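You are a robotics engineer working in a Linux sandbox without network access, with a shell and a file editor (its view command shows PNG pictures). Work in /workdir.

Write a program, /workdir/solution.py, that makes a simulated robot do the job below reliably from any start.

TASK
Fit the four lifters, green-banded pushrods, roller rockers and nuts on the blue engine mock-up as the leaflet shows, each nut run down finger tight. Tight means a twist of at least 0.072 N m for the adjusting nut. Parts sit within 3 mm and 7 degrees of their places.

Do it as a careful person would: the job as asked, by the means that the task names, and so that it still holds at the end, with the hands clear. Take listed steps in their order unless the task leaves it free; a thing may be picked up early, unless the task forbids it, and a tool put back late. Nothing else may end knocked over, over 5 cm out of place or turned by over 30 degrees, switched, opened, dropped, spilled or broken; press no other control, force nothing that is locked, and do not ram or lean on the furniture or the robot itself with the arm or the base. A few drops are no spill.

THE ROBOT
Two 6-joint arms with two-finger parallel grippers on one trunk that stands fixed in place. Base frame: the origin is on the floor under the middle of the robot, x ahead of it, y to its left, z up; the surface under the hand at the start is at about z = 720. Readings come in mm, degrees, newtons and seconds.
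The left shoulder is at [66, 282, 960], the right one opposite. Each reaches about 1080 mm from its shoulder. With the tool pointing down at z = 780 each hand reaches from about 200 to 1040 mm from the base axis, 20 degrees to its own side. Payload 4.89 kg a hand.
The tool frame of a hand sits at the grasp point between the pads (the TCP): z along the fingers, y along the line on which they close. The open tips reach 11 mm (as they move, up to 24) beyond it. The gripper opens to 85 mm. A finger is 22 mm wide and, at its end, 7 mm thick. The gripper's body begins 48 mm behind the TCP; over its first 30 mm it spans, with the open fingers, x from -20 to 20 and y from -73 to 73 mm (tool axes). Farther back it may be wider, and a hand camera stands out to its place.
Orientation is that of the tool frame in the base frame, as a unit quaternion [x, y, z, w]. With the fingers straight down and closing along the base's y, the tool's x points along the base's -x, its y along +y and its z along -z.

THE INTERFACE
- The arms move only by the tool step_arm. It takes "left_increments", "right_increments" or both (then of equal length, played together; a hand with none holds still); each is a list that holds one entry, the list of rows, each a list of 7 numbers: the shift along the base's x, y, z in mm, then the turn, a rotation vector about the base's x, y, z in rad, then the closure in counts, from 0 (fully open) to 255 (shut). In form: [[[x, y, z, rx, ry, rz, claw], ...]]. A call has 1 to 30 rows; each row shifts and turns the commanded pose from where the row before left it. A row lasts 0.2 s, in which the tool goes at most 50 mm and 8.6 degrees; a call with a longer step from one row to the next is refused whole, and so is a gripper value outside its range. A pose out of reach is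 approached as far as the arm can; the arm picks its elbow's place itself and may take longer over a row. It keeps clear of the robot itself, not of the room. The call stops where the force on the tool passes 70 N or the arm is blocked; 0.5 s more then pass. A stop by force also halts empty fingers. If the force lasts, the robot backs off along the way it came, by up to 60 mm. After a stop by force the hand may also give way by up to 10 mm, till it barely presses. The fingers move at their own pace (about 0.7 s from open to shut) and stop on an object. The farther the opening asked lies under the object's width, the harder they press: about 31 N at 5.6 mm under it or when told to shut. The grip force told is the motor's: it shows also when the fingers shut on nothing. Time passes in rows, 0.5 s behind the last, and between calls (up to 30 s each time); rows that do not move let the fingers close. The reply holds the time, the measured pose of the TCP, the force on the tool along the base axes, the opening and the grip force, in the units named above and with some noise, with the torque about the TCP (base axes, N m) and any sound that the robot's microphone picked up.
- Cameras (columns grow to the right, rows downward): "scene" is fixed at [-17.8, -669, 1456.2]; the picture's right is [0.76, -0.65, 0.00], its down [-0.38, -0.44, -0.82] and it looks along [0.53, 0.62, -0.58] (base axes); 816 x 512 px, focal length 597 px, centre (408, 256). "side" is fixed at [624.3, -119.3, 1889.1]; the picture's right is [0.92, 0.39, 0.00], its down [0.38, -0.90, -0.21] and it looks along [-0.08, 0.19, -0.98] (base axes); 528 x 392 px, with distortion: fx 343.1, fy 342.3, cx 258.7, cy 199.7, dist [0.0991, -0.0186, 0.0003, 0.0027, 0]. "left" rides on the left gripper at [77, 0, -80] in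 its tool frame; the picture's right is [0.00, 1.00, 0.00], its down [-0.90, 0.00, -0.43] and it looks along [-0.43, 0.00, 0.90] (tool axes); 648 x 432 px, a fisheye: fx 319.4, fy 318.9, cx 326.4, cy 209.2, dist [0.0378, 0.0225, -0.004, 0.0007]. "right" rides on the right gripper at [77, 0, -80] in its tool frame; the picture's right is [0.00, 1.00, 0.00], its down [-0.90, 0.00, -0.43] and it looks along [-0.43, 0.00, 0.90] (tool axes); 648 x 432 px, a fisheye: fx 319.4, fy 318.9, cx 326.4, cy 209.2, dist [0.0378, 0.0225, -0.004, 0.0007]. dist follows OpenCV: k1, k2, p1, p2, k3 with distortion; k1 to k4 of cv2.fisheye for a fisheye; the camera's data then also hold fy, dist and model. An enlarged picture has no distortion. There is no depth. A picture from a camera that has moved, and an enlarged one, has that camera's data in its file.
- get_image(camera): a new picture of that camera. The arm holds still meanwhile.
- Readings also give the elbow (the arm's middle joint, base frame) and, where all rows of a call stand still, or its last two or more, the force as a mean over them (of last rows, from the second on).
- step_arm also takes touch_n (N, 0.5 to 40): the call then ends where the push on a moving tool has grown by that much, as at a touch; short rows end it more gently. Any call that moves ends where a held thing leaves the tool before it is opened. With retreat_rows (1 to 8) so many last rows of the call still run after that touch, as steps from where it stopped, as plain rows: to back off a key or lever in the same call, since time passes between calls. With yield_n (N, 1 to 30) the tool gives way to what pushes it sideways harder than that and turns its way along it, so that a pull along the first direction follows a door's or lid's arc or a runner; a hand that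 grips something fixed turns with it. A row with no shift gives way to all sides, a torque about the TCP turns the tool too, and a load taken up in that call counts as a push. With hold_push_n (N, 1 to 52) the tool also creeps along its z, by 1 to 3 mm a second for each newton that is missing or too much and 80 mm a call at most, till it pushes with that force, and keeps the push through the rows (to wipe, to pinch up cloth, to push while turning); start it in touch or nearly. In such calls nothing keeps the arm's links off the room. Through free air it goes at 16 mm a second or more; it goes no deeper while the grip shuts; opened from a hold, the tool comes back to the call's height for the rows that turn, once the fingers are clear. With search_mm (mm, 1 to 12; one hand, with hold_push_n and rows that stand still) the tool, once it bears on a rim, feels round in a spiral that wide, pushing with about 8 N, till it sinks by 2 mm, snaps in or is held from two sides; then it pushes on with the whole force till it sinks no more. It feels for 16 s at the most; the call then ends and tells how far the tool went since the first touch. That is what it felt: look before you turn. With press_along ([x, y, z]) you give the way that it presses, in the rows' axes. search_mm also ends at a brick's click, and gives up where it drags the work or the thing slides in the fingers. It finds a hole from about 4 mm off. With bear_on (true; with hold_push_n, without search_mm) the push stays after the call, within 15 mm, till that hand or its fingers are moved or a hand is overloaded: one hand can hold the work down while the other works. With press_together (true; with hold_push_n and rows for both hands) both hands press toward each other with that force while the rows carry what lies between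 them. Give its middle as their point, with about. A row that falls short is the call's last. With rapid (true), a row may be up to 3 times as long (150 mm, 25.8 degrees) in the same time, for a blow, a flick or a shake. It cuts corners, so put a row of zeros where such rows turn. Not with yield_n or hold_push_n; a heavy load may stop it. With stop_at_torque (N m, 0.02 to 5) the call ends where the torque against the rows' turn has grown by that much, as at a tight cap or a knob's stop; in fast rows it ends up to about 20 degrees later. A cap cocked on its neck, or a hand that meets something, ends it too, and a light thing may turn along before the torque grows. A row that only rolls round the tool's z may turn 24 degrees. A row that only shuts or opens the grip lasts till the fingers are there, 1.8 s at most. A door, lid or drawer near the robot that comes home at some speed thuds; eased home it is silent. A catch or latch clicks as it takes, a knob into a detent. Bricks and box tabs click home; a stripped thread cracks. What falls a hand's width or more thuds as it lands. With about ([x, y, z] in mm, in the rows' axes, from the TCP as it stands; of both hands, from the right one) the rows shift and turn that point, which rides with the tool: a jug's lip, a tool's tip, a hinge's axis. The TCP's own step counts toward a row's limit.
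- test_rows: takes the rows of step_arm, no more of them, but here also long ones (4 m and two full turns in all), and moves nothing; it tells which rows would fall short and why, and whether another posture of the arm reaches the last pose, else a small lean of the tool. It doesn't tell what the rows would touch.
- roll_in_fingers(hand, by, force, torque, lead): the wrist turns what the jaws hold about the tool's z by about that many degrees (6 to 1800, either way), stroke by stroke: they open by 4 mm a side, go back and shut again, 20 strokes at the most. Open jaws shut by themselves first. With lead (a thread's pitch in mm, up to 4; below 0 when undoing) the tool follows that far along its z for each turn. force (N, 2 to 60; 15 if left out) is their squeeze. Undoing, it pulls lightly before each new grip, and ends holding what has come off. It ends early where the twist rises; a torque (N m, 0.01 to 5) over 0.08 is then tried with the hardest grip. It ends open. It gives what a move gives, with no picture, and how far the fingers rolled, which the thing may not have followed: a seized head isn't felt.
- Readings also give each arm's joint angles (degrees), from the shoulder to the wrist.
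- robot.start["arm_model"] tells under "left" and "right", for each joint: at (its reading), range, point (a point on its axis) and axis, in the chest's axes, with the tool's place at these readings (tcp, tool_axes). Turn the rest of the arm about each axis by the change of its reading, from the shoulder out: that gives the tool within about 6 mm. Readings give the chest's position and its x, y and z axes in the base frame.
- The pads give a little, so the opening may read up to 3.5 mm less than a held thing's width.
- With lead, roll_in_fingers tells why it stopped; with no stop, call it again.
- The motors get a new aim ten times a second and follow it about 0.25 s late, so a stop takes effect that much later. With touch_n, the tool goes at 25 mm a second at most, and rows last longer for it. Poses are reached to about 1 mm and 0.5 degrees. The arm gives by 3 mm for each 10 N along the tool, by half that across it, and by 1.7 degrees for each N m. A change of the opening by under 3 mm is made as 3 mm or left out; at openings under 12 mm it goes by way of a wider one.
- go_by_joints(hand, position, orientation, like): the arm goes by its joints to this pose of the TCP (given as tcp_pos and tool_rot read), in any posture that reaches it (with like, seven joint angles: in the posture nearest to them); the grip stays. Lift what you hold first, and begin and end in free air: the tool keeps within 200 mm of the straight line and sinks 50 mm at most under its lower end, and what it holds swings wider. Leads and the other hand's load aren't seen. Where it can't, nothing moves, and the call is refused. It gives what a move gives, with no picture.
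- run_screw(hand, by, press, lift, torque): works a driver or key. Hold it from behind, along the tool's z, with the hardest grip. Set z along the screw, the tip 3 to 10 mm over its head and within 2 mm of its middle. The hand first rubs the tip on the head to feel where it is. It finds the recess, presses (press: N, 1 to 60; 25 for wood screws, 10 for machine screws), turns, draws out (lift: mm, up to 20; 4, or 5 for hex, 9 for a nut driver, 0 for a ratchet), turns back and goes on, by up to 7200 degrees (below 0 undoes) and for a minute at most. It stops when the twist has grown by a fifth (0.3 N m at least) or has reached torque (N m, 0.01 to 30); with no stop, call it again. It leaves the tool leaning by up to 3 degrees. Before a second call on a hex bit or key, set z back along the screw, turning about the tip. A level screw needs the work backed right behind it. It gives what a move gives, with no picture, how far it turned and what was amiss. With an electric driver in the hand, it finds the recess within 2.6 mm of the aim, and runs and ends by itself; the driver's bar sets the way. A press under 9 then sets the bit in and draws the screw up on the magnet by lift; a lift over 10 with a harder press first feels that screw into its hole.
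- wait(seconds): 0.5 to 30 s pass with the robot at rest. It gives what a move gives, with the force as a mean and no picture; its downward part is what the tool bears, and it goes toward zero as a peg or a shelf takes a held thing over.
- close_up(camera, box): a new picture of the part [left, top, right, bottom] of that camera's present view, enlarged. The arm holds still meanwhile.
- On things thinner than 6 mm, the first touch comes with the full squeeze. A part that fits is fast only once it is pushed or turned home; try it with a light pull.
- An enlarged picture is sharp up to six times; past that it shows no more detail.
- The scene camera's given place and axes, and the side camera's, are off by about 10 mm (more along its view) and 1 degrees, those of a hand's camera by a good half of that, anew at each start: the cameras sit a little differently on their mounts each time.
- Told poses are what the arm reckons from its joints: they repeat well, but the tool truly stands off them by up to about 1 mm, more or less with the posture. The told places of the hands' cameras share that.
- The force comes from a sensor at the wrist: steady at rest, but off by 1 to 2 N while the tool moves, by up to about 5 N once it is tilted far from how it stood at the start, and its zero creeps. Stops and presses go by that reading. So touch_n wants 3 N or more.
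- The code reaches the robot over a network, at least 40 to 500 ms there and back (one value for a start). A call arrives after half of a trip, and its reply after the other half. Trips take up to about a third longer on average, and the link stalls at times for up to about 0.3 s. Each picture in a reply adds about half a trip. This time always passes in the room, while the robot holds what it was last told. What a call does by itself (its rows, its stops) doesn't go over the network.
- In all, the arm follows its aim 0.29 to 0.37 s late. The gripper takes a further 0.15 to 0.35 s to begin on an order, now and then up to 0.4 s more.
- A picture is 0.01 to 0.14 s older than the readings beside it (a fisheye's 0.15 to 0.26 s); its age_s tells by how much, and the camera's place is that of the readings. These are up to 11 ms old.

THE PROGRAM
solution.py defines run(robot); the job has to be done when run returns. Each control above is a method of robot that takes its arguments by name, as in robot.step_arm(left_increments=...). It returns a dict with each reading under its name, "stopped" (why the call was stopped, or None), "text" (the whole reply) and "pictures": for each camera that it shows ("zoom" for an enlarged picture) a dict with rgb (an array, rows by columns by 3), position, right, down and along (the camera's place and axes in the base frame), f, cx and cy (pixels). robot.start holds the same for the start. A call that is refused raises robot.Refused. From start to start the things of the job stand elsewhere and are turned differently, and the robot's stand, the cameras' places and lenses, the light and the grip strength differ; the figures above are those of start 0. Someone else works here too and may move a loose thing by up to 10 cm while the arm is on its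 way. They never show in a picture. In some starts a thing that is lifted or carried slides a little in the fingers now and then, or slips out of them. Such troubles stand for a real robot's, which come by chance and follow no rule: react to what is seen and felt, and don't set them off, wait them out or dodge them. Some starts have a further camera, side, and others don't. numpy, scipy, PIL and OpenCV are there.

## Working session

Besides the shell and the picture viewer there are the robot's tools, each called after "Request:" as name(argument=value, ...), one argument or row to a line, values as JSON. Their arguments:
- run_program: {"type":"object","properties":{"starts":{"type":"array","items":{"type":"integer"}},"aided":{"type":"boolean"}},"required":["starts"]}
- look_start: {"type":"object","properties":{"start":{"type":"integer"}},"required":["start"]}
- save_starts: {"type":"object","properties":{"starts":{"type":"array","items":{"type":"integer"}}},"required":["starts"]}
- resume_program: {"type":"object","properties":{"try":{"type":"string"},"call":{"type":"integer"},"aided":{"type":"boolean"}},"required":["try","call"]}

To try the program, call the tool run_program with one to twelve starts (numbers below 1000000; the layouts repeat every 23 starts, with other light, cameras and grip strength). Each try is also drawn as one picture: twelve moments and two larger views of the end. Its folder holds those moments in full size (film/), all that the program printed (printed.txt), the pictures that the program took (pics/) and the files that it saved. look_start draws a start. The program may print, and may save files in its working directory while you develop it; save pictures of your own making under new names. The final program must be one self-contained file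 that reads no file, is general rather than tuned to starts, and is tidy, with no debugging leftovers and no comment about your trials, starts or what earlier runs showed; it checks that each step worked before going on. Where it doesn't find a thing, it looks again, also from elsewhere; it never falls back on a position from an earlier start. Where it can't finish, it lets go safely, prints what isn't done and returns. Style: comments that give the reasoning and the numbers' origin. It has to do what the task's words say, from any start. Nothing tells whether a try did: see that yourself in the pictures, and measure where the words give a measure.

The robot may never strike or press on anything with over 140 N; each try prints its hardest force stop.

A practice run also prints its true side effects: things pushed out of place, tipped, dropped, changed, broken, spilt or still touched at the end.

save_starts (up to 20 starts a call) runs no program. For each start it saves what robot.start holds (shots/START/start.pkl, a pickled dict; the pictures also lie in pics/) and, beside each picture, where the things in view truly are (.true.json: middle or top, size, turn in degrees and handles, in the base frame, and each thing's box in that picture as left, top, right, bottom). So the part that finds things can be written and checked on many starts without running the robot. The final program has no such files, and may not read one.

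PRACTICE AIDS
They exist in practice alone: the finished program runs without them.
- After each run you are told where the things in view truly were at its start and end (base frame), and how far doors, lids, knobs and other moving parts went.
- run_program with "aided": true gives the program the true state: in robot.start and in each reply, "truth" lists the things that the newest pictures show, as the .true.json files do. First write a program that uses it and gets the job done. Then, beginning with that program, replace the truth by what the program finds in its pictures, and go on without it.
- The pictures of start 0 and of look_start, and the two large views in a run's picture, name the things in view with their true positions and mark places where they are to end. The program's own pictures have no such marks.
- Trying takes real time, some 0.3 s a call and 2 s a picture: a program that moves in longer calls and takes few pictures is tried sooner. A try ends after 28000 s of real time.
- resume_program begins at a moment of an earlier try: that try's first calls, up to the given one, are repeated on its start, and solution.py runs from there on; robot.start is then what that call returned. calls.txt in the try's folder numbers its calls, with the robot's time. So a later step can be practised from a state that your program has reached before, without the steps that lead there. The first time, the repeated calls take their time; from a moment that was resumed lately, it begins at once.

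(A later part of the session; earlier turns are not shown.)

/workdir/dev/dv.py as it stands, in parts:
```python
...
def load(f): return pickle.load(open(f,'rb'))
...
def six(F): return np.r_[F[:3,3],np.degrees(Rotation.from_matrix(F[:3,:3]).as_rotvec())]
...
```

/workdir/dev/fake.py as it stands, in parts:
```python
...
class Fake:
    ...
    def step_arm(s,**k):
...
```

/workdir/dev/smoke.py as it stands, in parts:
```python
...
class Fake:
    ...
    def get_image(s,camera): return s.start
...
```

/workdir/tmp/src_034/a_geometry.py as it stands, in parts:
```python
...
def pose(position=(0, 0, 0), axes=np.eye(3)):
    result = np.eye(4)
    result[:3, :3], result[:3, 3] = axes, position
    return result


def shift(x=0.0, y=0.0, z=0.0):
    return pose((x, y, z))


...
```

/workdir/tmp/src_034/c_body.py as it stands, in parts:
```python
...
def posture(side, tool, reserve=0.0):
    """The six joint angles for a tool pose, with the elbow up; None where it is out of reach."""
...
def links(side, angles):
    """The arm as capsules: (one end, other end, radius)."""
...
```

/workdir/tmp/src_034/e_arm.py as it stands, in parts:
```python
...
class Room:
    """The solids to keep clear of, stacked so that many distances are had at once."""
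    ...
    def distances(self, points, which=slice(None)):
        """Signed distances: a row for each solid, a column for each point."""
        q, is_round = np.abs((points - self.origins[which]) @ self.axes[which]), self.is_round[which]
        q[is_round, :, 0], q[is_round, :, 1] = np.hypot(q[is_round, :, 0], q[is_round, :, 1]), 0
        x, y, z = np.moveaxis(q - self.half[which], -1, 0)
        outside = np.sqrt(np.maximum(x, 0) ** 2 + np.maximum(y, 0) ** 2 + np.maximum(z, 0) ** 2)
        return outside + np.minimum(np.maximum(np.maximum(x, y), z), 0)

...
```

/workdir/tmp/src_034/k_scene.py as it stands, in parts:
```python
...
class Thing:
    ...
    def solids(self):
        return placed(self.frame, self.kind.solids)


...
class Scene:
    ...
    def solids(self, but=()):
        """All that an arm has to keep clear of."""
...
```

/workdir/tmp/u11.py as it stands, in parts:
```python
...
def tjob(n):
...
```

View /workdir/runs/034_start470/film.png

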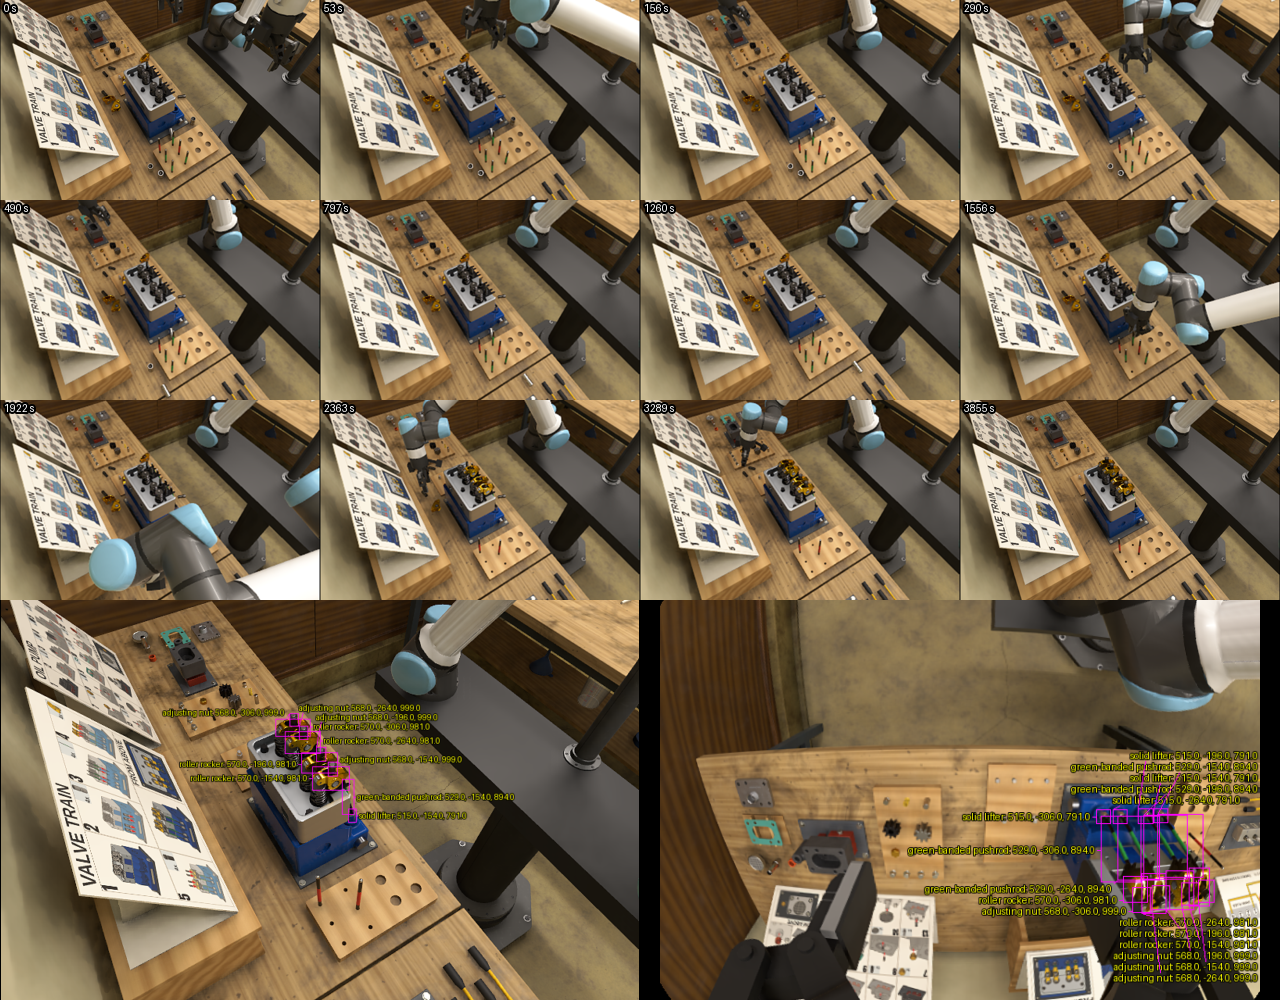

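Request:
run_program(
  starts=[460,461,463,464,467,469,479,480],
)

```text
start 460: the program ran to its end; ended at 3722 s after 1153 calls; force stops 0; side effects: none; picture: runs/035_start460/film.png
truly, at the start (base frame, mm): solid lifter middle [396.0, 212.0, 731.0], turned -102.0 degrees; green-banded pushrod middle [620.0, 316.0, 809.0], turned -93.0 degrees; roller rocker middle [611.0, -148.0, 741.0], turned 92.0 degrees; solid lifter middle [362.0, 354.0, 745.0], turned 62.0 degrees; green-banded pushrod middle [615.0, 220.0, 809.0], turned -93.0 degrees; roller rocker middle [480.0, -376.0, 739.0], turned 15.0 degrees; solid lifter middle [586.0, 353.0, 745.0], turned 37.0 degrees; green-banded pushrod middle [685.0, 313.0, 809.0], turned -93.0 degrees; roller rocker middle [706.0, -55.0, 739.0], turned 163.0 degrees; solid lifter middle [439.0, 310.0, 745.0], turned -71.0 degrees; green-banded pushrod middle [682.0, 265.0, 809.0], turned -93.0 degrees; roller rocker middle [713.0, -161.0, 739.0], turned 137.0 degrees; adjusting nut middle [382.0, -144.0, 728.0], turned -13.0 degrees; adjusting nut middle [697.0, -304.0, 728.0], turned -57.0 degrees; adjusting nut middle [416.0, -310.0, 740.0], turned -107.0 degrees; adjusting nut middle [650.0, -342.0, 728.0], turned -44.0 degrees
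truly, at the end (base frame, mm): solid lifter middle [465.0, -56.0, 791.0], turned 56.0 degrees; green-banded pushrod middle [479.0, 54.0, 894.0], turned -106.0 degrees; roller rocker middle [520.0, 96.0, 981.0], turned 179.0 degrees; solid lifter middle [465.0, 96.0, 791.0], turned -86.0 degrees; green-banded pushrod middle [480.0, -14.0, 894.0], turned -134.0 degrees; roller rocker middle [520.0, -14.0, 981.0], turned 178.0 degrees; solid lifter middle [465.0, -14.0, 791.0], turned 155.0 degrees; green-banded pushrod middle [479.0, 96.0, 894.0], turned -104.0 degrees; roller rocker middle [520.0, -56.0, 981.0], turned 179.0 degrees; solid lifter middle [465.0, 54.0, 791.0], turned -55.0 degrees; green-banded pushrod middle [479.0, -56.0, 894.0], turned -106.0 degrees; roller rocker middle [520.0, 54.0, 981.0], turned -180.0 degrees; adjusting nut middle [518.0, -14.0, 999.0], turned 102.0 degrees; adjusting nut middle [518.0, 96.0, 999.0], turned 47.0 degrees; adjusting nut middle [518.0, 54.0, 999.0], turned 31.0 degrees; adjusting nut middle [518.0, -56.0, 999.0], turned 31.0 degrees
Trying again, as the right arm stopped on its way: stopped in row 9 (right hand): the held thing left the tool; the commanded pose is now the measured one.
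Trying again, as the right hand stopped in a narrow place: stopped in row 10 (right hand): the held thing left the tool; the commanded pose is now the measured one.
All sixteen parts are fitted, and the nuts are tight.

start 461: the program ran to its end; ended at 3170 s after 930 calls; force stops 0; side effects: none; picture: runs/035_start461/film.png
truly, at the start (base frame, mm): solid lifter middle [460.0, -84.0, 745.0], turned -133.0 degrees; green-banded pushrod middle [620.0, 73.0, 809.0], turned -90.0 degrees; roller rocker middle [525.0, -453.0, 751.0], turned 164.0 degrees; solid lifter middle [736.0, -72.0, 745.0], turned -3.0 degrees; green-banded pushrod middle [619.0, -23.0, 809.0], turned -90.0 degrees; roller rocker middle [482.0, -615.0, 739.0], turned 147.0 degrees; solid lifter middle [730.0, 72.0, 745.0], turned -99.0 degrees; green-banded pushrod middle [685.0, 72.0, 809.0], turned -90.0 degrees; roller rocker middle [755.0, -203.0, 739.0], turned 134.0 degrees; solid lifter middle [755.0, 116.0, 745.0], turned -57.0 degrees; green-banded pushrod middle [685.0, 25.0, 809.0], turned -90.0 degrees; roller rocker middle [558.0, -628.0, 739.0], turned 11.0 degrees; adjusting nut middle [464.0, -187.0, 733.0], turned -120.0 degrees; adjusting nut middle [774.0, -354.0, 728.0], turned -29.0 degrees; adjusting nut middle [735.0, -374.0, 728.0], turned -35.0 degrees; adjusting nut middle [453.0, -227.0, 728.0], turned -2.0 degrees
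truly, at the end (base frame, mm): solid lifter middle [515.0, -154.0, 791.0], turned -73.0 degrees; green-banded pushrod middle [529.0, -264.0, 894.0], turned -89.0 degrees; roller rocker middle [570.0, -196.0, 981.0], turned 180.0 degrees; solid lifter middle [515.0, -306.0, 791.0], turned 179.0 degrees; green-banded pushrod middle [529.0, -196.0, 894.0], turned -105.0 degrees; roller rocker middle [570.0, -154.0, 981.0], turned 180.0 degrees; solid lifter middle [515.0, -264.0, 791.0], turned 36.0 degrees; green-banded pushrod middle [529.0, -154.0, 894.0], turned -106.0 degrees; roller rocker middle [570.0, -306.0, 981.0], turned 180.0 degrees; solid lifter middle [515.0, -196.0, 791.0], turned 107.0 degrees; green-banded pushrod middle [529.0, -306.0, 894.0], turned -91.0 degrees; roller rocker middle [570.0, -264.0, 981.0], turned 179.0 degrees; adjusting nut middle [568.0, -264.0, 999.0], turned 35.0 degrees; adjusting nut middle [568.0, -196.0, 999.0], turned 74.0 degrees; adjusting nut middle [568.0, -154.0, 999.0], turned 80.0 degrees; adjusting nut middle [568.0, -306.0, 999.0], turned 83.0 degrees
All sixteen parts are fitted, and the nuts are tight.

start 463: the program ran to its end; ended at 3767 s after 1225 calls; force stops 0; side effects: none; picture: runs/035_start463/film.png
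truly, at the start (base frame, mm): solid lifter middle [724.0, 256.0, 745.0], turned -28.0 degrees; green-banded pushrod middle [612.0, 374.0, 809.0], turned -90.0 degrees; roller rocker middle [731.0, -68.0, 739.0], turned -30.0 degrees; solid lifter middle [424.0, 390.0, 745.0], turned 90.0 degrees; green-banded pushrod middle [612.0, 278.0, 809.0], turned -90.0 degrees; roller rocker middle [495.0, -346.0, 738.0], turned -70.0 degrees; solid lifter middle [462.0, 233.0, 745.0], turned 102.0 degrees; green-banded pushrod middle [677.0, 374.0, 809.0], turned -90.0 degrees; roller rocker middle [748.0, 27.0, 739.0], turned 34.0 degrees; solid lifter middle [543.0, 408.0, 745.0], turned -138.0 degrees; green-banded pushrod middle [677.0, 326.0, 809.0], turned -90.0 degrees; roller rocker middle [783.0, -132.0, 739.0], turned -158.0 degrees; adjusting nut middle [597.0, -97.0, 732.0], turned 112.0 degrees; adjusting nut middle [413.0, -128.0, 728.0], turned 76.0 degrees; adjusting nut middle [640.0, -110.0, 740.0], turned -61.0 degrees; adjusting nut middle [486.0, -117.0, 740.0], turned -106.0 degrees
truly, at the end (base frame, mm): solid lifter middle [515.0, 36.0, 791.0], turned -173.0 degrees; green-banded pushrod middle [530.0, 35.0, 894.0], turned -106.0 degrees; roller rocker middle [570.0, 104.0, 981.0], turned 179.0 degrees; solid lifter middle [515.0, 104.0, 791.0], turned -27.0 degrees; green-banded pushrod middle [529.0, -6.0, 894.0], turned -105.0 degrees; roller rocker middle [570.0, 146.0, 981.0], turned 179.0 degrees; solid lifter middle [515.0, -6.0, 791.0], turned -32.0 degrees; green-banded pushrod middle [529.0, 146.0, 894.0], turned -105.0 degrees; roller rocker middle [570.0, -6.0, 981.0], turned 179.0 degrees; solid lifter middle [515.0, 146.0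, 791.0], turned -64.0 degrees; green-banded pushrod middle [529.0, 104.0, 894.0], turned -103.0 degrees; roller rocker middle [570.0, 36.0, 981.0], turned 178.0 degrees; adjusting nut middle [568.0, -6.0, 999.0], turned 38.0 degrees; adjusting nut middle [568.0, 36.0, 999.0], turned 59.0 degrees; adjusting nut middle [568.0, 104.0, 999.0], turned 50.0 degrees; adjusting nut middle [568.0, 146.0, 999.0], turned 21.0 degrees
Trying again, as the right hand stopped in a narrow place: stopped in row 12 (right hand): the held thing left the tool; the commanded pose is now the measured one.
Trying again, as the right forearm leant on something, up to 36 N.
Trying again, as the right hand stopped in a narrow place: stopped in row 7 (right hand): the force on the tool changed by as much as was asked; the commanded pose now lies on the row's line, as far along as the tool got.
Trying again, as the left arm stopped on its way: stopped in row 28 (left hand): the held thing left the tool; the commanded pose is now the measured one.
Trying again, as a nut is no longer where it was seen.
All sixteen parts are fitted, and the nuts are tight.

start 464: the program ran to its end; ended at 4462 s after 1397 calls; force stops 0; side effects: none; picture: runs/035_start464/film.png
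truly, at the start (base frame, mm): solid lifter middle [516.0, 367.0, 745.0], turned -30.0 degrees; green-banded pushrod middle [596.0, 309.0, 809.0], turned -95.0 degrees; roller rocker middle [561.0, -366.0, 739.0], turned 167.0 degrees; solid lifter middle [716.0, 296.0, 745.0], turned -128.0 degrees; green-banded pushrod middle [588.0, 213.0, 809.0], turned -95.0 degrees; roller rocker middle [584.0, -250.0, 751.0], turned 173.0 degrees; solid lifter middle [370.0, 290.0, 745.0], turned -40.0 degrees; green-banded pushrod middle [661.0, 303.0, 809.0], turned -95.0 degrees; roller rocker middle [395.0, -115.0, 739.0], turned -73.0 degrees; solid lifter middle [377.0, 348.0, 745.0], turned -22.0 degrees; green-banded pushrod middle [657.0, 256.0, 809.0], turned -95.0 degrees; roller rocker middle [726.0, -289.0, 733.0], turned 41.0 degrees; adjusting nut middle [415.0, -49.0, 733.0], turned -96.0 degrees; adjusting nut middle [369.0, -225.0, 728.0], turned -124.0 degrees; adjusting nut middle [525.0, -299.0, 740.0], turned -143.0 degrees; adjusting nut middle [643.0, -352.0, 728.0], turned 87.0 degrees
truly, at the end (base frame, mm): solid lifter middle [465.0, -56.0, 791.0], turned -42.0 degrees; green-banded pushrod middle [479.0, 54.0, 894.0], turned -106.0 degrees; roller rocker middle [520.0, -56.0, 981.0], turned 180.0 degrees; solid lifter middle [465.0, -14.0, 791.0], turned -21.0 degrees; green-banded pushrod middle [479.0, -56.0, 894.0], turned 45.0 degrees; roller rocker middle [520.0, 96.0, 981.0], turned 180.0 degrees; solid lifter middle [465.0, 54.0, 791.0], turned -53.0 degrees; green-banded pushrod middle [479.0, 96.0, 894.0], turned -107.0 degrees; roller rocker middle [520.0, -14.0, 980.0], turned 178.0 degrees; solid lifter middle [465.0, 96.0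, 791.0], turned -65.0 degrees; green-banded pushrod middle [480.0, -15.0, 894.0], turned -106.0 degrees; roller rocker middle [520.0, 54.0, 981.0], turned 179.0 degrees; adjusting nut middle [518.0, -56.0, 999.0], turned 25.0 degrees; adjusting nut middle [518.0, 96.0, 999.0], turned 41.0 degrees; adjusting nut middle [518.0, -14.0, 999.0], turned 46.0 degrees; adjusting nut middle [518.0, 54.0, 999.0], turned 63.0 degrees
Trying again, as the left arm stopped on its way: stopped in row 16 (left hand): the held thing left the tool; the commanded pose is now the measured one.
Trying again, as the right arm stopped on its way: stopped in row 11 (right hand): the held thing left the tool; the commanded pose is now the measured one.
Trying again, as a peg board is no longer where it was seen.
Trying again, as the nut has slipped out of the fingers.
All sixteen parts are fitted, and the nuts are tight.

start 467: the program ran to its end; ended at 3647 s after 1151 calls; force stops 0; side effects: none; picture: runs/035_start467/film.png
truly, at the start (base frame, mm): solid lifter middle [846.0, 71.0, 745.0], turned -174.0 degrees; green-banded pushrod middle [704.0, 156.0, 809.0], turned -98.0 degrees; roller rocker middle [733.0, -290.0, 738.0], turned -161.0 degrees; solid lifter middle [709.0, 24.0, 751.0], turned 116.0 degrees; green-banded pushrod middle [691.0, 61.0, 809.0], turned -98.0 degrees; roller rocker middle [836.0, -200.0, 739.0], turned -61.0 degrees; solid lifter middle [674.0, 199.0, 745.0], turned -73.0 degrees; green-banded pushrod middle [768.0, 147.0, 809.0], turned -98.0 degrees; roller rocker middle [833.0, -455.0, 739.0], turned -67.0 degrees; solid lifter middle [561.0, -141.0, 745.0], turned -52.0 degrees; green-banded pushrod middle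 [761.0, 100.0, 809.0], turned -98.0 degrees; roller rocker middle [830.0, -143.0, 739.0], turned 26.0 degrees; adjusting nut middle [706.0, -503.0, 728.0], turned 53.0 degrees; adjusting nut middle [553.0, -239.0, 728.0], turned -6.0 degrees; adjusting nut middle [604.0, -472.0, 728.0], turned 92.0 degrees; adjusting nut middle [682.0, -386.0, 740.0], turned -150.0 degrees
truly, at the end (base frame, mm): solid lifter middle [615.0, -164.0, 791.0], turned -83.0 degrees; green-banded pushrod middle [629.0, -96.0, 894.0], turned -102.0 degrees; roller rocker middle [670.0, -164.0, 981.0], turned -179.0 degrees; solid lifter middle [615.0, -206.0, 791.0], turned 114.0 degrees; green-banded pushrod middle [629.0, -206.0, 894.0], turned 86.0 degrees; roller rocker middle [670.0, -96.0, 981.0], turned 179.0 degrees; solid lifter middle [615.0, -96.0, 791.0], turned 79.0 degrees; green-banded pushrod middle [629.0, -54.0, 894.0], turned -121.0 degrees; roller rocker middle [670.0, -54.0, 981.0], turned 179.0 degrees; solid lifter middle [615.0, -54.0, 791.0], turned -53.0 degrees; green-banded pushrod middle [629.0, -164.0, 894.0], turned -104.0 degrees; roller rocker middle [670.0, -206.0, 981.0], turned 180.0 degrees; adjusting nut middle [668.0, -54.0, 999.0], turned 33.0 degrees; adjusting nut middle [668.0, -96.0, 999.0], turned -38.0 degrees; adjusting nut middle [668.0, -164.0, 999.0], turned 83.0 degrees; adjusting nut middle [668.0, -206.0, 999.0], turned 155.0 degrees
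Trying again, as a peg board is no longer where it was seen.
All sixteen parts are fitted, and the nuts are tight.

start 469: the program ran to its end; ended at 3953 s after 1492 calls; force stops 0; side effects: vt lifter0 on the floor; picture: runs/035_start469/film.png
truly, at the start (base frame, mm): solid lifter middle [659.0, 203.0, 750.0], turned 178.0 degrees; green-banded pushrod middle [519.0, 249.0, 809.0], turned -46.0 degrees; roller rocker middle [850.0, 173.0, 737.0], turned -63.0 degrees; solid lifter middle [647.0, -100.0, 731.0], turned -41.0 degrees; green-banded pushrod middle [586.0, 181.0, 809.0], turned -46.0 degrees; roller rocker middle [878.0, -214.0, 751.0], turned -46.0 degrees; solid lifter middle [617.0, 351.0, 745.0], turned 62.0 degrees; green-banded pushrod middle [566.0, 295.0, 809.0], turned -46.0 degrees; roller rocker middle [866.0, -47.0, 741.0], turned 136.0 degrees; solid lifter middle [693.0, 325.0, 745.0], turned 121.0 degrees; green-banded pushrod middle [599.0, 261.0, 809.0], turned -46.0 degrees; roller rocker middle [947.0, 13.0, 739.0], turned -86.0 degrees; adjusting nut middle [664.0, -132.0, 728.0], turned -71.0 degrees; adjusting nut middle [885.0, -126.0, 740.0], turned -169.0 degrees; adjusting nut middle [1027.0, -55.0, 728.0], turned -7.0 degrees; adjusting nut middle [757.0, -131.0, 736.0], turned 11.0 degrees
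truly, at the end (base frame, mm): solid lifter middle [-182.0, 184.0, 11.0], turned -171.0 degrees; green-banded pushrod middle [519.0, 249.0, 809.0], turned -46.0 degrees; roller rocker middle [850.0, 173.0, 737.0], turned -63.0 degrees; solid lifter middle [692.0, -35.0, 791.0], turned -49.0 degrees; green-banded pushrod middle [599.0, 431.0, 724.0], turned -30.0 degrees; roller rocker middle [878.0, -214.0, 751.0], turned -46.0 degrees; solid lifter middle [615.0, 43.0, 791.0], turned -177.0 degrees; green-banded pushrod middle [566.0, 295.0, 809.0], turned -46.0 degrees; roller rocker middle [866.0, -47.0, 741.0], turned 136.0 degrees; solid lifter middle [644.0, 13.0, 791.0], turned 15.0 degrees; green-banded pushrod middle [599.0, 261.0, 809.0], turned -46.0 degrees; roller rocker middle [947.0, 13.0, 739.0], turned -86.0 degrees; adjusting nut middle [664.0, -132.0, 728.0], turned -71.0 degrees; adjusting nut middle [885.0, -126.0, 740.0], turned -169.0 degrees; adjusting nut middle [1027.0, -55.0, 728.0], turned -7.0 degrees; adjusting nut middle [757.0, -131.0, 736.0], turned 11.0 degrees
Trying again, as the left arm stopped on its way: stopped in row 20 (left hand): the held thing left the tool; the commanded pose is now the measured one.
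Trying again, as the left arm stopped on its way: stopped in row 8 (left hand): the held thing left the tool; the commanded pose is now the measured one.
Trying again, as no lifter is where one was seen.
Trying again, as a lifter is no longer where it was seen.
Trying again, as the right arm stopped on its way: stopped in row 4 (right hand): the held thing left the tool; the commanded pose is now the measured one.
Trying again, as no lifter is where one was seen.
Trying again, as no lifter is where one was seen.
Trying again, as no lifter is where one was seen.
Trying again, as no lifter is where one was seen.
Trying again, as no lifter is where one was seen.
Trying again, as no lifter is where one was seen.
Trying again, as no more lifters are to be seen.
Giving up, as it makes no more headway. Not done: 1 lifter(s), 4 pushrod(s), 4 rocker(s), 4 nut(s)

start 479: the program ran to its end; ended at 3561 s after 1132 calls; force stops 0; side effects: none; picture: runs/035_start479/film.png
truly, at the start (base frame, mm): solid lifter middle [366.0, 174.0, 745.0], turned -170.0 degrees; green-banded pushrod middle [573.0, 329.0, 809.0], turned -88.0 degrees; roller rocker middle [540.0, -334.0, 739.0], turned 173.0 degrees; solid lifter middle [401.0, 32.0, 745.0], turned 27.0 degrees; green-banded pushrod middle [577.0, 233.0, 809.0], turned -88.0 degrees; roller rocker middle [385.0, -168.0, 743.0], turned 173.0 degrees; solid lifter middle [447.0, 183.0, 745.0], turned -98.0 degrees; green-banded pushrod middle [638.0, 331.0, 809.0], turned -88.0 degrees; roller rocker middle [712.0, -215.0, 739.0], turned 104.0 degrees; solid lifter middle [397.0, 246.0, 745.0], turned 59.0 degrees; green-banded pushrod middle [640.0, 284.0, 809.0], turned -88.0 degrees; roller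 rocker middle [608.0, -347.0, 743.0], turned -95.0 degrees; adjusting nut middle [379.0, -49.0, 728.0], turned -133.0 degrees; adjusting nut middle [525.0, -258.0, 740.0], turned 29.0 degrees; adjusting nut middle [585.0, -120.0, 736.0], turned 76.0 degrees; adjusting nut middle [504.0, -222.0, 740.0], turned 18.0 degrees
truly, at the end (base frame, mm): solid lifter middle [465.0, 96.0, 791.0], turned 115.0 degrees; green-banded pushrod middle [479.0, -14.0, 894.0], turned -103.0 degrees; roller rocker middle [520.0, -56.0, 981.0], turned 179.0 degrees; solid lifter middle [465.0, -56.0, 791.0], turned -107.0 degrees; green-banded pushrod middle [479.0, 96.0, 894.0], turned -120.0 degrees; roller rocker middle [520.0, 96.0, 981.0], turned 180.0 degrees; solid lifter middle [465.0, 54.0, 791.0], turned -8.0 degrees; green-banded pushrod middle [479.0, 54.0, 894.0], turned -106.0 degrees; roller rocker middle [520.0, 54.0, 981.0], turned -180.0 degrees; solid lifter middle [465.0, -14.0, 791.0], turned 43.0 degrees; green-banded pushrod middle [479.0, -56.0, 894.0], turned -107.0 degrees; roller rocker middle [520.0, -14.0, 981.0], turned 180.0 degrees; adjusting nut middle [518.0, 96.0, 999.0], turned 42.0 degrees; adjusting nut middle [518.0, -56.0, 999.0], turned 37.0 degrees; adjusting nut middle [518.0, 54.0, 999.0], turned 28.0 degrees; adjusting nut middle [518.0, -14.0, 999.0], turned 37.0 degrees
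Trying again, as the right arm stopped on its way: stopped in row 6 (right hand): the held thing left the tool; the commanded pose is now the measured one.
Trying again, as the right hand stopped in a narrow place: stopped in row 12 (right hand): the held thing left the tool; the commanded pose is now the measured one.
Trying again, as the right hand stopped in a narrow place: stopped in row 12 (right hand): the held thing left the tool; the commanded pose is now the measured one.
All sixteen parts are fitted, and the nuts are tight.

start 480: the program ran to its end; ended at 3813 s after 1223 calls; force stops 0; side effects: none; picture: runs/035_start480/film.png
truly, at the start (base frame, mm): solid lifter middle [380.0, -135.0, 745.0], turned 29.0 degrees; green-banded pushrod middle [593.0, 1.0, 809.0], turned -93.0 degrees; roller rocker middle [688.0, -391.0, 739.0], turned -83.0 degrees; solid lifter middle [391.0, -310.0, 745.0], turned 57.0 degrees; green-banded pushrod middle [588.0, -96.0, 809.0], turned -93.0 degrees; roller rocker middle [482.0, -435.0, 745.0], turned 18.0 degrees; solid lifter middle [573.0, 68.0, 745.0], turned -5.0 degrees; green-banded pushrod middle [658.0, -3.0, 809.0], turned -93.0 degrees; roller rocker middle [649.0, -593.0, 741.0], turned -13.0 degrees; solid lifter middle [678.0, -177.0, 745.0], turned 36.0 degrees; green-banded pushrod middle [655.0, -50.0, 809.0], turned -93.0 degrees; roller rocker middle [501.0, -642.0, 733.0], turned 12.0 degrees; adjusting nut middle [361.0, -536.0, 728.0], turned 138.0 degrees; adjusting nut middle [380.0, -237.0, 728.0], turned -103.0 degrees; adjusting nut middle [671.0, -335.0, 728.0], turned 172.0 degrees; adjusting nut middle [692.0, -496.0, 728.0], turned -132.0 degrees
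truly, at the end (base frame, mm): solid lifter middle [465.0, -204.0, 791.0], turned 115.0 degrees; green-banded pushrod middle [479.0, -246.0, 894.0], turned -106.0 degrees; roller rocker middle [520.0, -246.0, 981.0], turned 179.0 degrees; solid lifter middle [465.0, -314.0, 791.0], turned 86.0 degrees; green-banded pushrod middle [479.0, -355.0, 894.0], turned -17.0 degrees; roller rocker middle [520.0, -314.0, 981.0], turned -180.0 degrees; solid lifter middle [465.0, -246.0, 791.0], turned -170.0 degrees; green-banded pushrod middle [479.0, -203.0, 894.0], turned -107.0 degrees; roller rocker middle [520.0, -204.0, 981.0], turned 179.0 degrees; solid lifter middle [465.0, -356.0, 791.0], turned 98.0 degrees; green-banded pushrod middle [479.0, -314.0, 894.0], turned -105.0 degrees; roller rocker middle [520.0, -356.0, 981.0], turned 180.0 degrees; adjusting nut middle [518.0, -246.0, 999.0], turned 89.0 degrees; adjusting nut middle [518.0, -204.0, 999.0], turned 21.0 degrees; adjusting nut middle [518.0, -314.0, 999.0], turned -106.0 degrees; adjusting nut middle [518.0, -356.0, 999.0], turned 132.0 degrees
Trying again, as a peg board is no longer where it was seen.
Trying again, as a peg board is no longer where it was seen.
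Trying again, as the right hand stopped in a narrow place: stopped in row 1 (right hand): the held thing left the tool; the commanded pose is now the measured one.
All sixteen parts are fitted, and the nuts are tight.
```

```bash
cd /workdir; ls runs/035_start463 runs/035_start463/film; cat runs/035_start463/printed.txt | cut -c1-200; awk 'NF>4' runs/035_start463/calls.txt | cut -c1-170 | head -70; ls runs/035_start463/pics | wc -l; grep -l "leant" runs/*/log.txt runs/*/printed.txt
```

```text
runs/035_start463:
calls.txt
film
film.png
pics
printed.txt
solution.py

runs/035_start463/film:
00_0s.png
01_58s.png
02_156s.png
03_294s.png
04_485s.png
05_937s.png
06_1159s.png
07_1612s.png
08_1988s.png
09_2452s.png
10_3421s.png
11_3767s.png
Trying again, as the right hand stopped in a narrow place: stopped in row 12 (right hand): the held thing left the tool; the commanded pose is now the measured one.
Trying again, as the right forearm leant on something, up to 36 N.
Trying again, as the right hand stopped in a narrow place: stopped in row 7 (right hand): the force on the tool changed by as much as was asked; the commanded pose now lies on the row's line, as far a
Trying again, as the left arm stopped on its way: stopped in row 28 (left hand): the held thing left the tool; the commanded pose is now the measured one.
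Trying again, as a nut is no longer where it was seen.
All sixteen parts are fitted, and the nuts are tight.
788
runs/021_start1/log.txt
runs/022_start6/printed.txt
runs/025_start6/printed.txt
runs/035_start463/printed.txt
```

View /workdir/runs/035_start463/film.png

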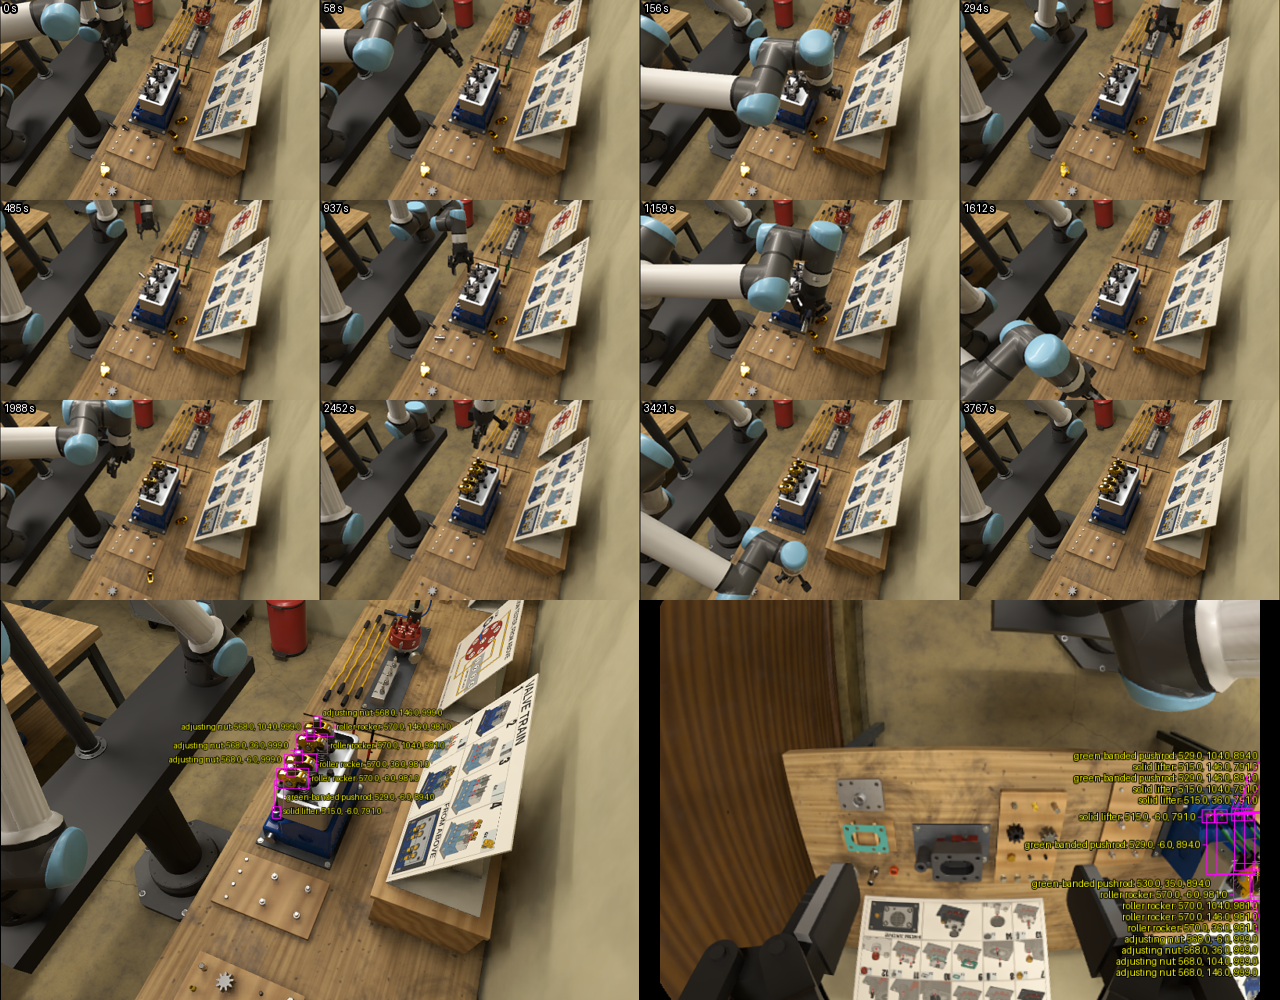

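```bash
cd /workdir && python - <<'EOF'
L=[l.split() for l in open('runs/035_start463/calls.txt')]
o='';last=0
for l in L:
    if not l[0].isdigit(): print(l); continue
    t=float(l[1])
    if 500<t<1500:
        if t-last>7: o+=f' [{l[0]}:{t:.0f}+{t-last:.0f}]'
        o+={'step_arm':'s','close_up':'C'}.get(l[3],'?')
    last=t
print(o)
EOF
ls runs/035_start463/pics | head -5; grep -h leant runs/021_start1/log.txt runs/022_start6/printed.txt runs/025_start6/printed.txt | cut -c1-260 | head
```

```text
sCssssssssss [213:529+9]ssssCssssssssssssssCsCsC [237:595+17]ss [239:606+7]sssCssCssCCsCsCsssssssss [263:664+8]sssCssssssssssssssssssCsCsCsCsCsCsCsCCsCCsCCCCsCCCCsCCsssssCCsCCsCCCCsCCCCsCC [340:844+37]ssssC [345:862+7]ssCsCC [351:884+10]ssCssCsssssssssssCsCsCsCCsCCsCCCCsCCCCsCCssssCCsCCsCCCCsCCCCsCC [414:1032+34]sCsCsCC [421:1053+9]sCsCsssssssssssssss [440:1099+7]ssCsCsCCsCssCsssssss [460:1152+10]ssssssCsssssssssss [478:1206+8]sssCsCsC [486:1234+17]sssCsCsCCssCsCssssssssss [510:1289+7]ssCssssssssCsCsC [526:1334+14]sCsCsCCsCsCsssssssss [546:1375+7]ssCsssssssssssCsCsC [565:1424+12]sCsCsCCsCsCssssssssssssCsssssssssssssCsC
000_left.json
000_left.png
000_right.json
000_right.png
000_scene.json
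1529 p201  extra the right forearm leant on something, up to 20 N:
1530 p202  extra the right forearm leant on something, up to 20 N:
1531 p202  extra the right forearm leant on something, up to 18 N:
1533 p202  extra the right forearm leant on something, up to 32 N:
1534 p202  extra the right forearm leant on something, up to 29 N:
[183.4  19.8  42.1] ['the right forearm leant on something, up to 33 N'] None [12, 13, 13, 36]
[185.3 -99.8  54.7] ['the right forearm leant on something, up to 5 N'] None [np.float64(117.6), np.float64(54.7), np.float64(44.6), np.float64(91.0)]
[185.6 -40.5  57.6] ['the right forearm leant on something, up to 16 N'] None [np.float64(82.1), np.float64(55.4), np.float64(46.0), np.float64(92.5)]
```

```bash
cd /workdir && cat > solution.py <<'EOF'
import pickle
def run(robot):
    s=robot.start
    print({k:v for k,v in s.items() if k not in('pictures','text','arm_model') and not k.startswith('left') and not k.startswith('chest')})
    pickle.dump({k:v for k,v in s.items() if k!='pictures'},open('state.pkl','wb'))
    robot.get_image(camera='scene');robot.get_image(camera='right');robot.get_image(camera='left')
EOF
```

```text
(no output)
```

Request:
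resume_program(
  try="035_start463",
  call=361,
)

```text
start 463: the program ran to its end; ended at 905 s after 3 calls; force stops 0; side effects: vt lifter0 is still touched; picture: runs/036_start463/film.png
truly, at the start (base frame, mm): solid lifter middle [724.0, 256.0, 745.0], turned -28.0 degrees; green-banded pushrod middle [612.0, 374.0, 809.0], turned -90.0 degrees; roller rocker middle [731.0, -68.0, 739.0], turned -30.0 degrees; solid lifter middle [424.0, 390.0, 745.0], turned 90.0 degrees; green-banded pushrod middle [612.0, 278.0, 809.0], turned -90.0 degrees; roller rocker middle [495.0, -346.0, 738.0], turned -70.0 degrees; solid lifter middle [462.0, 233.0, 745.0], turned 102.0 degrees; green-banded pushrod middle [677.0, 374.0, 809.0], turned -90.0 degrees; roller rocker middle [748.0, 27.0, 739.0], turned 34.0 degrees; solid lifter middle [543.0, 408.0, 745.0], turned -138.0 degrees; green-banded pushrod middle [677.0, 326.0, 809.0], turned -90.0 degrees; roller rocker middle [783.0, -132.0, 739.0], turned -158.0 degrees; adjusting nut middle [597.0, -97.0, 732.0], turned 112.0 degrees; adjusting nut middle [413.0, -128.0, 728.0], turned 76.0 degrees; adjusting nut middle [640.0, -110.0, 740.0], turned -61.0 degrees; adjusting nut middle [486.0, -117.0, 740.0], turned -106.0 degrees
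truly, at the end (base frame, mm): solid lifter middle [723.0, 256.0, 790.0], turned -28.0 degrees; green-banded pushrod middle [612.0, 374.0, 809.0], turned -90.0 degrees; roller rocker middle [731.0, -68.0, 739.0], turned -30.0 degrees; solid lifter middle [515.0, 104.0, 791.0], turned -30.0 degrees; green-banded pushrod middle [612.0, 278.0, 809.0], turned -90.0 degrees; roller rocker middle [495.0, -346.0, 738.0], turned -70.0 degrees; solid lifter middle [515.0, -6.0, 791.0], turned -32.0 degrees; green-banded pushrod middle [677.0, 374.0, 809.0], turned -90.0 degrees; roller rocker middle [748.0, 27.0, 739.0], turned 34.0 degrees; solid lifter middle [515.0, 146.0, 791.0], turned -64.0 degrees; green-banded pushrod middle [677.0, 326.0, 809.0], turned -90.0 degrees; roller rocker middle [783.0, -132.0, 739.0], turned -158.0 degrees; adjusting nut middle [597.0, -97.0, 732.0], turned 112.0 degrees; adjusting nut middle [413.0, -128.0, 728.0], turned 76.0 degrees; adjusting nut middle [640.0, -110.0, 740.0], turned -61.0 degrees; adjusting nut middle [486.0, -117.0, 740.0], turned -106.0 degrees
{'stopped': None, 'clock': 904.6, 'right_tcp_pos': [300.5, -600.1, 1230.0], 'right_tool_rot': [0.002, 1.0, 0.0, 0.001], 'right_ft_force': [0.4, 0.2, 0.5], 'right_ft_torque': [-0.02, 0.04, -0.01], 'right_finger_gap': 85.2, 'right_gripper_force': 0.2, 'right_joint angles': [-63.4, -27.9, 0.0, 97.5, 69.6, 89.9, -63.3], 'right_elbow': [-23.1, -238.9, 1335.0], 'hardest press of base, trunk or arm so far': '72 N'}
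```

Request:
resume_program(
  try="035_start463",
  call=273,
)

```text
start 463: the program ran to its end; ended at 684 s after 3 calls; force stops 0; side effects: vt lifter2 is still touched; picture: runs/037_start463/film.png
truly, at the start (base frame, mm): solid lifter middle [724.0, 256.0, 745.0], turned -28.0 degrees; green-banded pushrod middle [612.0, 374.0, 809.0], turned -90.0 degrees; roller rocker middle [731.0, -68.0, 739.0], turned -30.0 degrees; solid lifter middle [424.0, 390.0, 745.0], turned 90.0 degrees; green-banded pushrod middle [612.0, 278.0, 809.0], turned -90.0 degrees; roller rocker middle [495.0, -346.0, 738.0], turned -70.0 degrees; solid lifter middle [462.0, 233.0, 745.0], turned 102.0 degrees; green-banded pushrod middle [677.0, 374.0, 809.0], turned -90.0 degrees; roller rocker middle [748.0, 27.0, 739.0], turned 34.0 degrees; solid lifter middle [543.0, 408.0, 745.0], turned -138.0 degrees; green-banded pushrod middle [677.0, 326.0, 809.0], turned -90.0 degrees; roller rocker middle [783.0, -132.0, 739.0], turned -158.0 degrees; adjusting nut middle [597.0, -97.0, 732.0], turned 112.0 degrees; adjusting nut middle [413.0, -128.0, 728.0], turned 76.0 degrees; adjusting nut middle [640.0, -110.0, 740.0], turned -61.0 degrees; adjusting nut middle [486.0, -117.0, 740.0], turned -106.0 degrees
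truly, at the end (base frame, mm): solid lifter middle [724.0, 256.0, 745.0], turned -28.0 degrees; green-banded pushrod middle [612.0, 374.0, 809.0], turned -90.0 degrees; roller rocker middle [731.0, -68.0, 739.0], turned -30.0 degrees; solid lifter middle [515.0, 104.0, 791.0], turned -30.0 degrees; green-banded pushrod middle [612.0, 278.0, 809.0], turned -90.0 degrees; roller rocker middle [495.0, -346.0, 738.0], turned -70.0 degrees; solid lifter middle [515.0, -6.0, 824.0], turned -34.0 degrees; green-banded pushrod middle [677.0, 374.0, 809.0], turned -90.0 degrees; roller rocker middle [748.0, 27.0, 739.0], turned 34.0 degrees; solid lifter middle [515.0, 146.0, 791.0], turned -64.0 degrees; green-banded pushrod middle [677.0, 326.0, 809.0], turned -90.0 degrees; roller rocker middle [783.0, -132.0, 739.0], turned -158.0 degrees; adjusting nut middle [597.0, -97.0, 732.0], turned 112.0 degrees; adjusting nut middle [413.0, -128.0, 728.0], turned 76.0 degrees; adjusting nut middle [640.0, -110.0, 740.0], turned -61.0 degrees; adjusting nut middle [486.0, -117.0, 740.0], turned -106.0 degrees
{'stopped': None, 'clock': 683.0, 'right_tcp_pos': [505.2, -22.6, 846.3], 'right_tool_rot': [0.687, 0.396, 0.527, -0.305], 'right_ft_force': [-1.4, -0.3, -3.4], 'right_mean force': [-1.68, -0.4, -3.43], 'right_ft_torque': [0.22, -0.11, -0.23], 'right_finger_gap': 22.0, 'right_gripper_force': 43.7, 'right_joint angles': [10.1, 54.4, 0.0, 129.4, 251.5, 42.3, 163.2], 'right_elbow': [399.2, -352.1, 1206.7], "right joints allow a turn about the tool's z of": [10.0, -330.0]}
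```

```bash
cd /workdir && cat src/*.py > solution.py; cat > tmp/w10.py <<'EOF'
__name__='x';exec(open('tmp/u11.py').read())
j=tjob(3);sc=j.scene;print(six(sc.engine))
s=load('runs/037_start463/state.pkl');T=pose(s['right_tcp_pos'],Rotation.from_quat(s['right_tool_rot']).as_matrix())
S=sc.solids();room=Room(S)
for dz in (0,-20,-29,-33):
    q=posture('right',shift(z=dz)@T);print(dz,q.round(1))
    for k,(a,b,r) in enumerate(links('right',q)):
        P=np.linspace(a,b,30);D=room.distances(P)-r;i,n=np.unravel_index(D.argmin(),D.shape)
        if D.min()<60: print('   link',k,round(D.min(),1),'solid',i,S[i].frame[:3,3].round(),np.round(S[i].half),P[n].round())
EOF
python -W ignore tmp/w10.py; ls runs/037_start463/pics
```

```text
[568.  70. 720.   0.   0.   0.]
0 [ 10.1  54.4 129.5 251.3  42.4 163.1]
   link 2 40.1 solid 46 [747.  70. 690.] [ 351. 1500.   30.] [ 373. -357.  816.]
   link 3 48.4 solid 46 [747.  70. 690.] [ 351. 1500.   30.] [ 376. -374.  816.]
   link 4 52.0 solid 46 [747.  70. 690.] [ 351. 1500.   30.] [ 345. -233.  803.]
-20 [ 10.1  57.8 128.1 253.4  42.4 163.1]
   link 2 20.8 solid 46 [747.  70. 690.] [ 351. 1500.   30.] [ 373. -357.  796.]
   link 3 29.0 solid 46 [747.  70. 690.] [ 351. 1500.   30.] [ 376. -374.  796.]
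   link 4 35.7 solid 46 [747.  70. 690.] [ 351. 1500.   30.] [ 345. -233.  783.]
-29 [ 10.1  59.4 127.4 254.3  42.4 163.1]
   link 2 12.2 solid 46 [747.  70. 690.] [ 351. 1500.   30.] [ 373. -357.  787.]
   link 3 20.3 solid 46 [747.  70. 690.] [ 351. 1500.   30.] [ 376. -374.  787.]
   link 4 28.9 solid 46 [747.  70. 690.] [ 351. 1500.   30.] [ 345. -233.  774.]
-33 [ 10.1  60.  127.1 254.6  42.4 163.1]
   link 2 8.4 solid 46 [747.  70. 690.] [ 351. 1500.   30.] [ 373. -357.  783.]
   link 3 16.5 solid 46 [747.  70. 690.] [ 351. 1500.   30.] [ 376. -374.  783.]
   link 4 26.1 solid 46 [747.  70. 690.] [ 351. 1500.   30.] [ 345. -233.  770.]
317_scene.json
317_scene.png
318_right.json
318_right.png
319_left.json
319_left.png
```

```bash
cd /workdir && sed -n 272,290p runs/035_start463/calls.txt | tr '\n' ';'; cat > solution.py <<'EOF'
import pickle
def run(robot):
    for k in range(13):
        s=robot.step_arm(right_increments=[[[0,0,-3,0,0,0,255],[0,0,0,0,0,0,255],[0,0,0,0,0,0,255]]])
        w={k:v for k,v in s.items() if 'leant' in k or 'press' in k}
        print(s['right_tcp_pos'],s['right_ft_force'],s['right_joint angles'],w)
        if w: break
    robot.get_image(camera='scene');robot.get_image(camera='left')
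EOF
```

```text
272 681.7 s step_arm;273 683.0 s step_arm;274 684.7 s step_arm;275 687.8 s step_arm;276 690.2 s step_arm;277 691.2 s step_arm;278 693.4 s step_arm;279 698.0 s step_arm;280 701.9 s step_arm;281 708.6 s step_arm;282 713.0 s step_arm;283 720.0 s step_arm;284 724.8 s step_arm;285 724.9 s close_up;286 728.8 s step_arm;287 728.9 s close_up;288 733.0 s step_arm;289 733.1 s close_up;290 735.7 s step_arm;
```

Request:
resume_program(
  try="035_start463",
  call=273,
)

```text
start 463: the program ran to its end; ended at 700 s after 14 calls; force stops 0; side effects: vt lifter2 is still touched; picture: runs/038_start463/film.png
truly, at the start (base frame, mm): solid lifter middle [724.0, 256.0, 745.0], turned -28.0 degrees; green-banded pushrod middle [612.0, 374.0, 809.0], turned -90.0 degrees; roller rocker middle [731.0, -68.0, 739.0], turned -30.0 degrees; solid lifter middle [424.0, 390.0, 745.0], turned 90.0 degrees; green-banded pushrod middle [612.0, 278.0, 809.0], turned -90.0 degrees; roller rocker middle [495.0, -346.0, 738.0], turned -70.0 degrees; solid lifter middle [462.0, 233.0, 745.0], turned 102.0 degrees; green-banded pushrod middle [677.0, 374.0, 809.0], turned -90.0 degrees; roller rocker middle [748.0, 27.0, 739.0], turned 34.0 degrees; solid lifter middle [543.0, 408.0, 745.0], turned -138.0 degrees; green-banded pushrod middle [677.0, 326.0, 809.0], turned -90.0 degrees; roller rocker middle [783.0, -132.0, 739.0], turned -158.0 degrees; adjusting nut middle [597.0, -97.0, 732.0], turned 112.0 degrees; adjusting nut middle [413.0, -128.0, 728.0], turned 76.0 degrees; adjusting nut middle [640.0, -110.0, 740.0], turned -61.0 degrees; adjusting nut middle [486.0, -117.0, 740.0], turned -106.0 degrees
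truly, at the end (base frame, mm): solid lifter middle [724.0, 256.0, 745.0], turned -28.0 degrees; green-banded pushrod middle [612.0, 374.0, 809.0], turned -90.0 degrees; roller rocker middle [731.0, -68.0, 739.0], turned -30.0 degrees; solid lifter middle [515.0, 104.0, 791.0], turned -30.0 degrees; green-banded pushrod middle [612.0, 278.0, 809.0], turned -90.0 degrees; roller rocker middle [495.0, -346.0, 738.0], turned -70.0 degrees; solid lifter middle [515.0, -6.0, 791.0], turned -34.0 degrees; green-banded pushrod middle [677.0, 374.0, 809.0], turned -90.0 degrees; roller rocker middle [748.0, 27.0, 739.0], turned 34.0 degrees; solid lifter middle [515.0, 146.0, 791.0], turned -64.0 degrees; green-banded pushrod middle [677.0, 326.0, 809.0], turned -90.0 degrees; roller rocker middle [783.0, -132.0, 739.0], turned -158.0 degrees; adjusting nut middle [597.0, -97.0, 732.0], turned 112.0 degrees; adjusting nut middle [413.0, -128.0, 728.0], turned 76.0 degrees; adjusting nut middle [640.0, -110.0, 740.0], turned -61.0 degrees; adjusting nut middle [486.0, -117.0, 740.0], turned -106.0 degrees
[505.0, -22.5, 843.1] [-1.5, -0.4, -3.1] [10.1, 55.0, 0.0, 129.2, 251.8, 42.4, 163.2] {}
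[505.2, -22.5, 839.5] [-1.5, -0.5, -3.1] [10.2, 55.6, 0.0, 129.0, 252.2, 42.4, 163.2] {}
[505.1, -22.7, 837.5] [-1.4, -0.5, -3.1] [10.1, 56.0, 0.0, 128.8, 252.4, 42.3, 163.2] {}
[505.3, -22.6, 834.0] [-1.5, -0.8, -3.0] [10.1, 56.6, 0.0, 128.6, 252.8, 42.3, 163.2] {}
[505.2, -22.6, 830.9] [-1.5, -0.4, -3.0] [10.1, 57.1, 0.0, 128.4, 253.1, 42.3, 163.2] {}
[505.1, -22.8, 827.9] [-1.5, -0.2, -3.1] [10.1, 57.6, 0.0, 128.2, 253.4, 42.3, 163.2] {}
[505.2, -22.7, 826.1] [-1.6, -0.2, -3.2] [10.1, 58.0, 0.0, 128.0, 253.6, 42.3, 163.2] {}
[505.4, -22.6, 822.6] [-1.8, -0.6, -2.9] [10.1, 58.5, 0.0, 127.8, 253.9, 42.3, 163.2] {}
[505.2, -22.5, 819.1] [-1.6, -0.5, -3.0] [10.1, 59.1, 0.0, 127.6, 254.2, 42.3, 163.2] {}
[505.1, -22.6, 816.1] [-1.4, -0.4, -3.1] [10.1, 59.6, 0.0, 127.3, 254.5, 42.3, 163.2] {}
[505.2, -22.8, 813.0] [-1.7, -0.9, -2.5] [10.1, 60.1, 0.0, 127.1, 254.8, 42.3, 163.2] {}
[504.9, -22.9, 812.9] [-1.6, -0.7, 7.2] [10.0, 60.4, 0.0, 126.9, 255.3, 42.2, 163.3] {'the right forearm leant on something, up to 6 N': ''}
```

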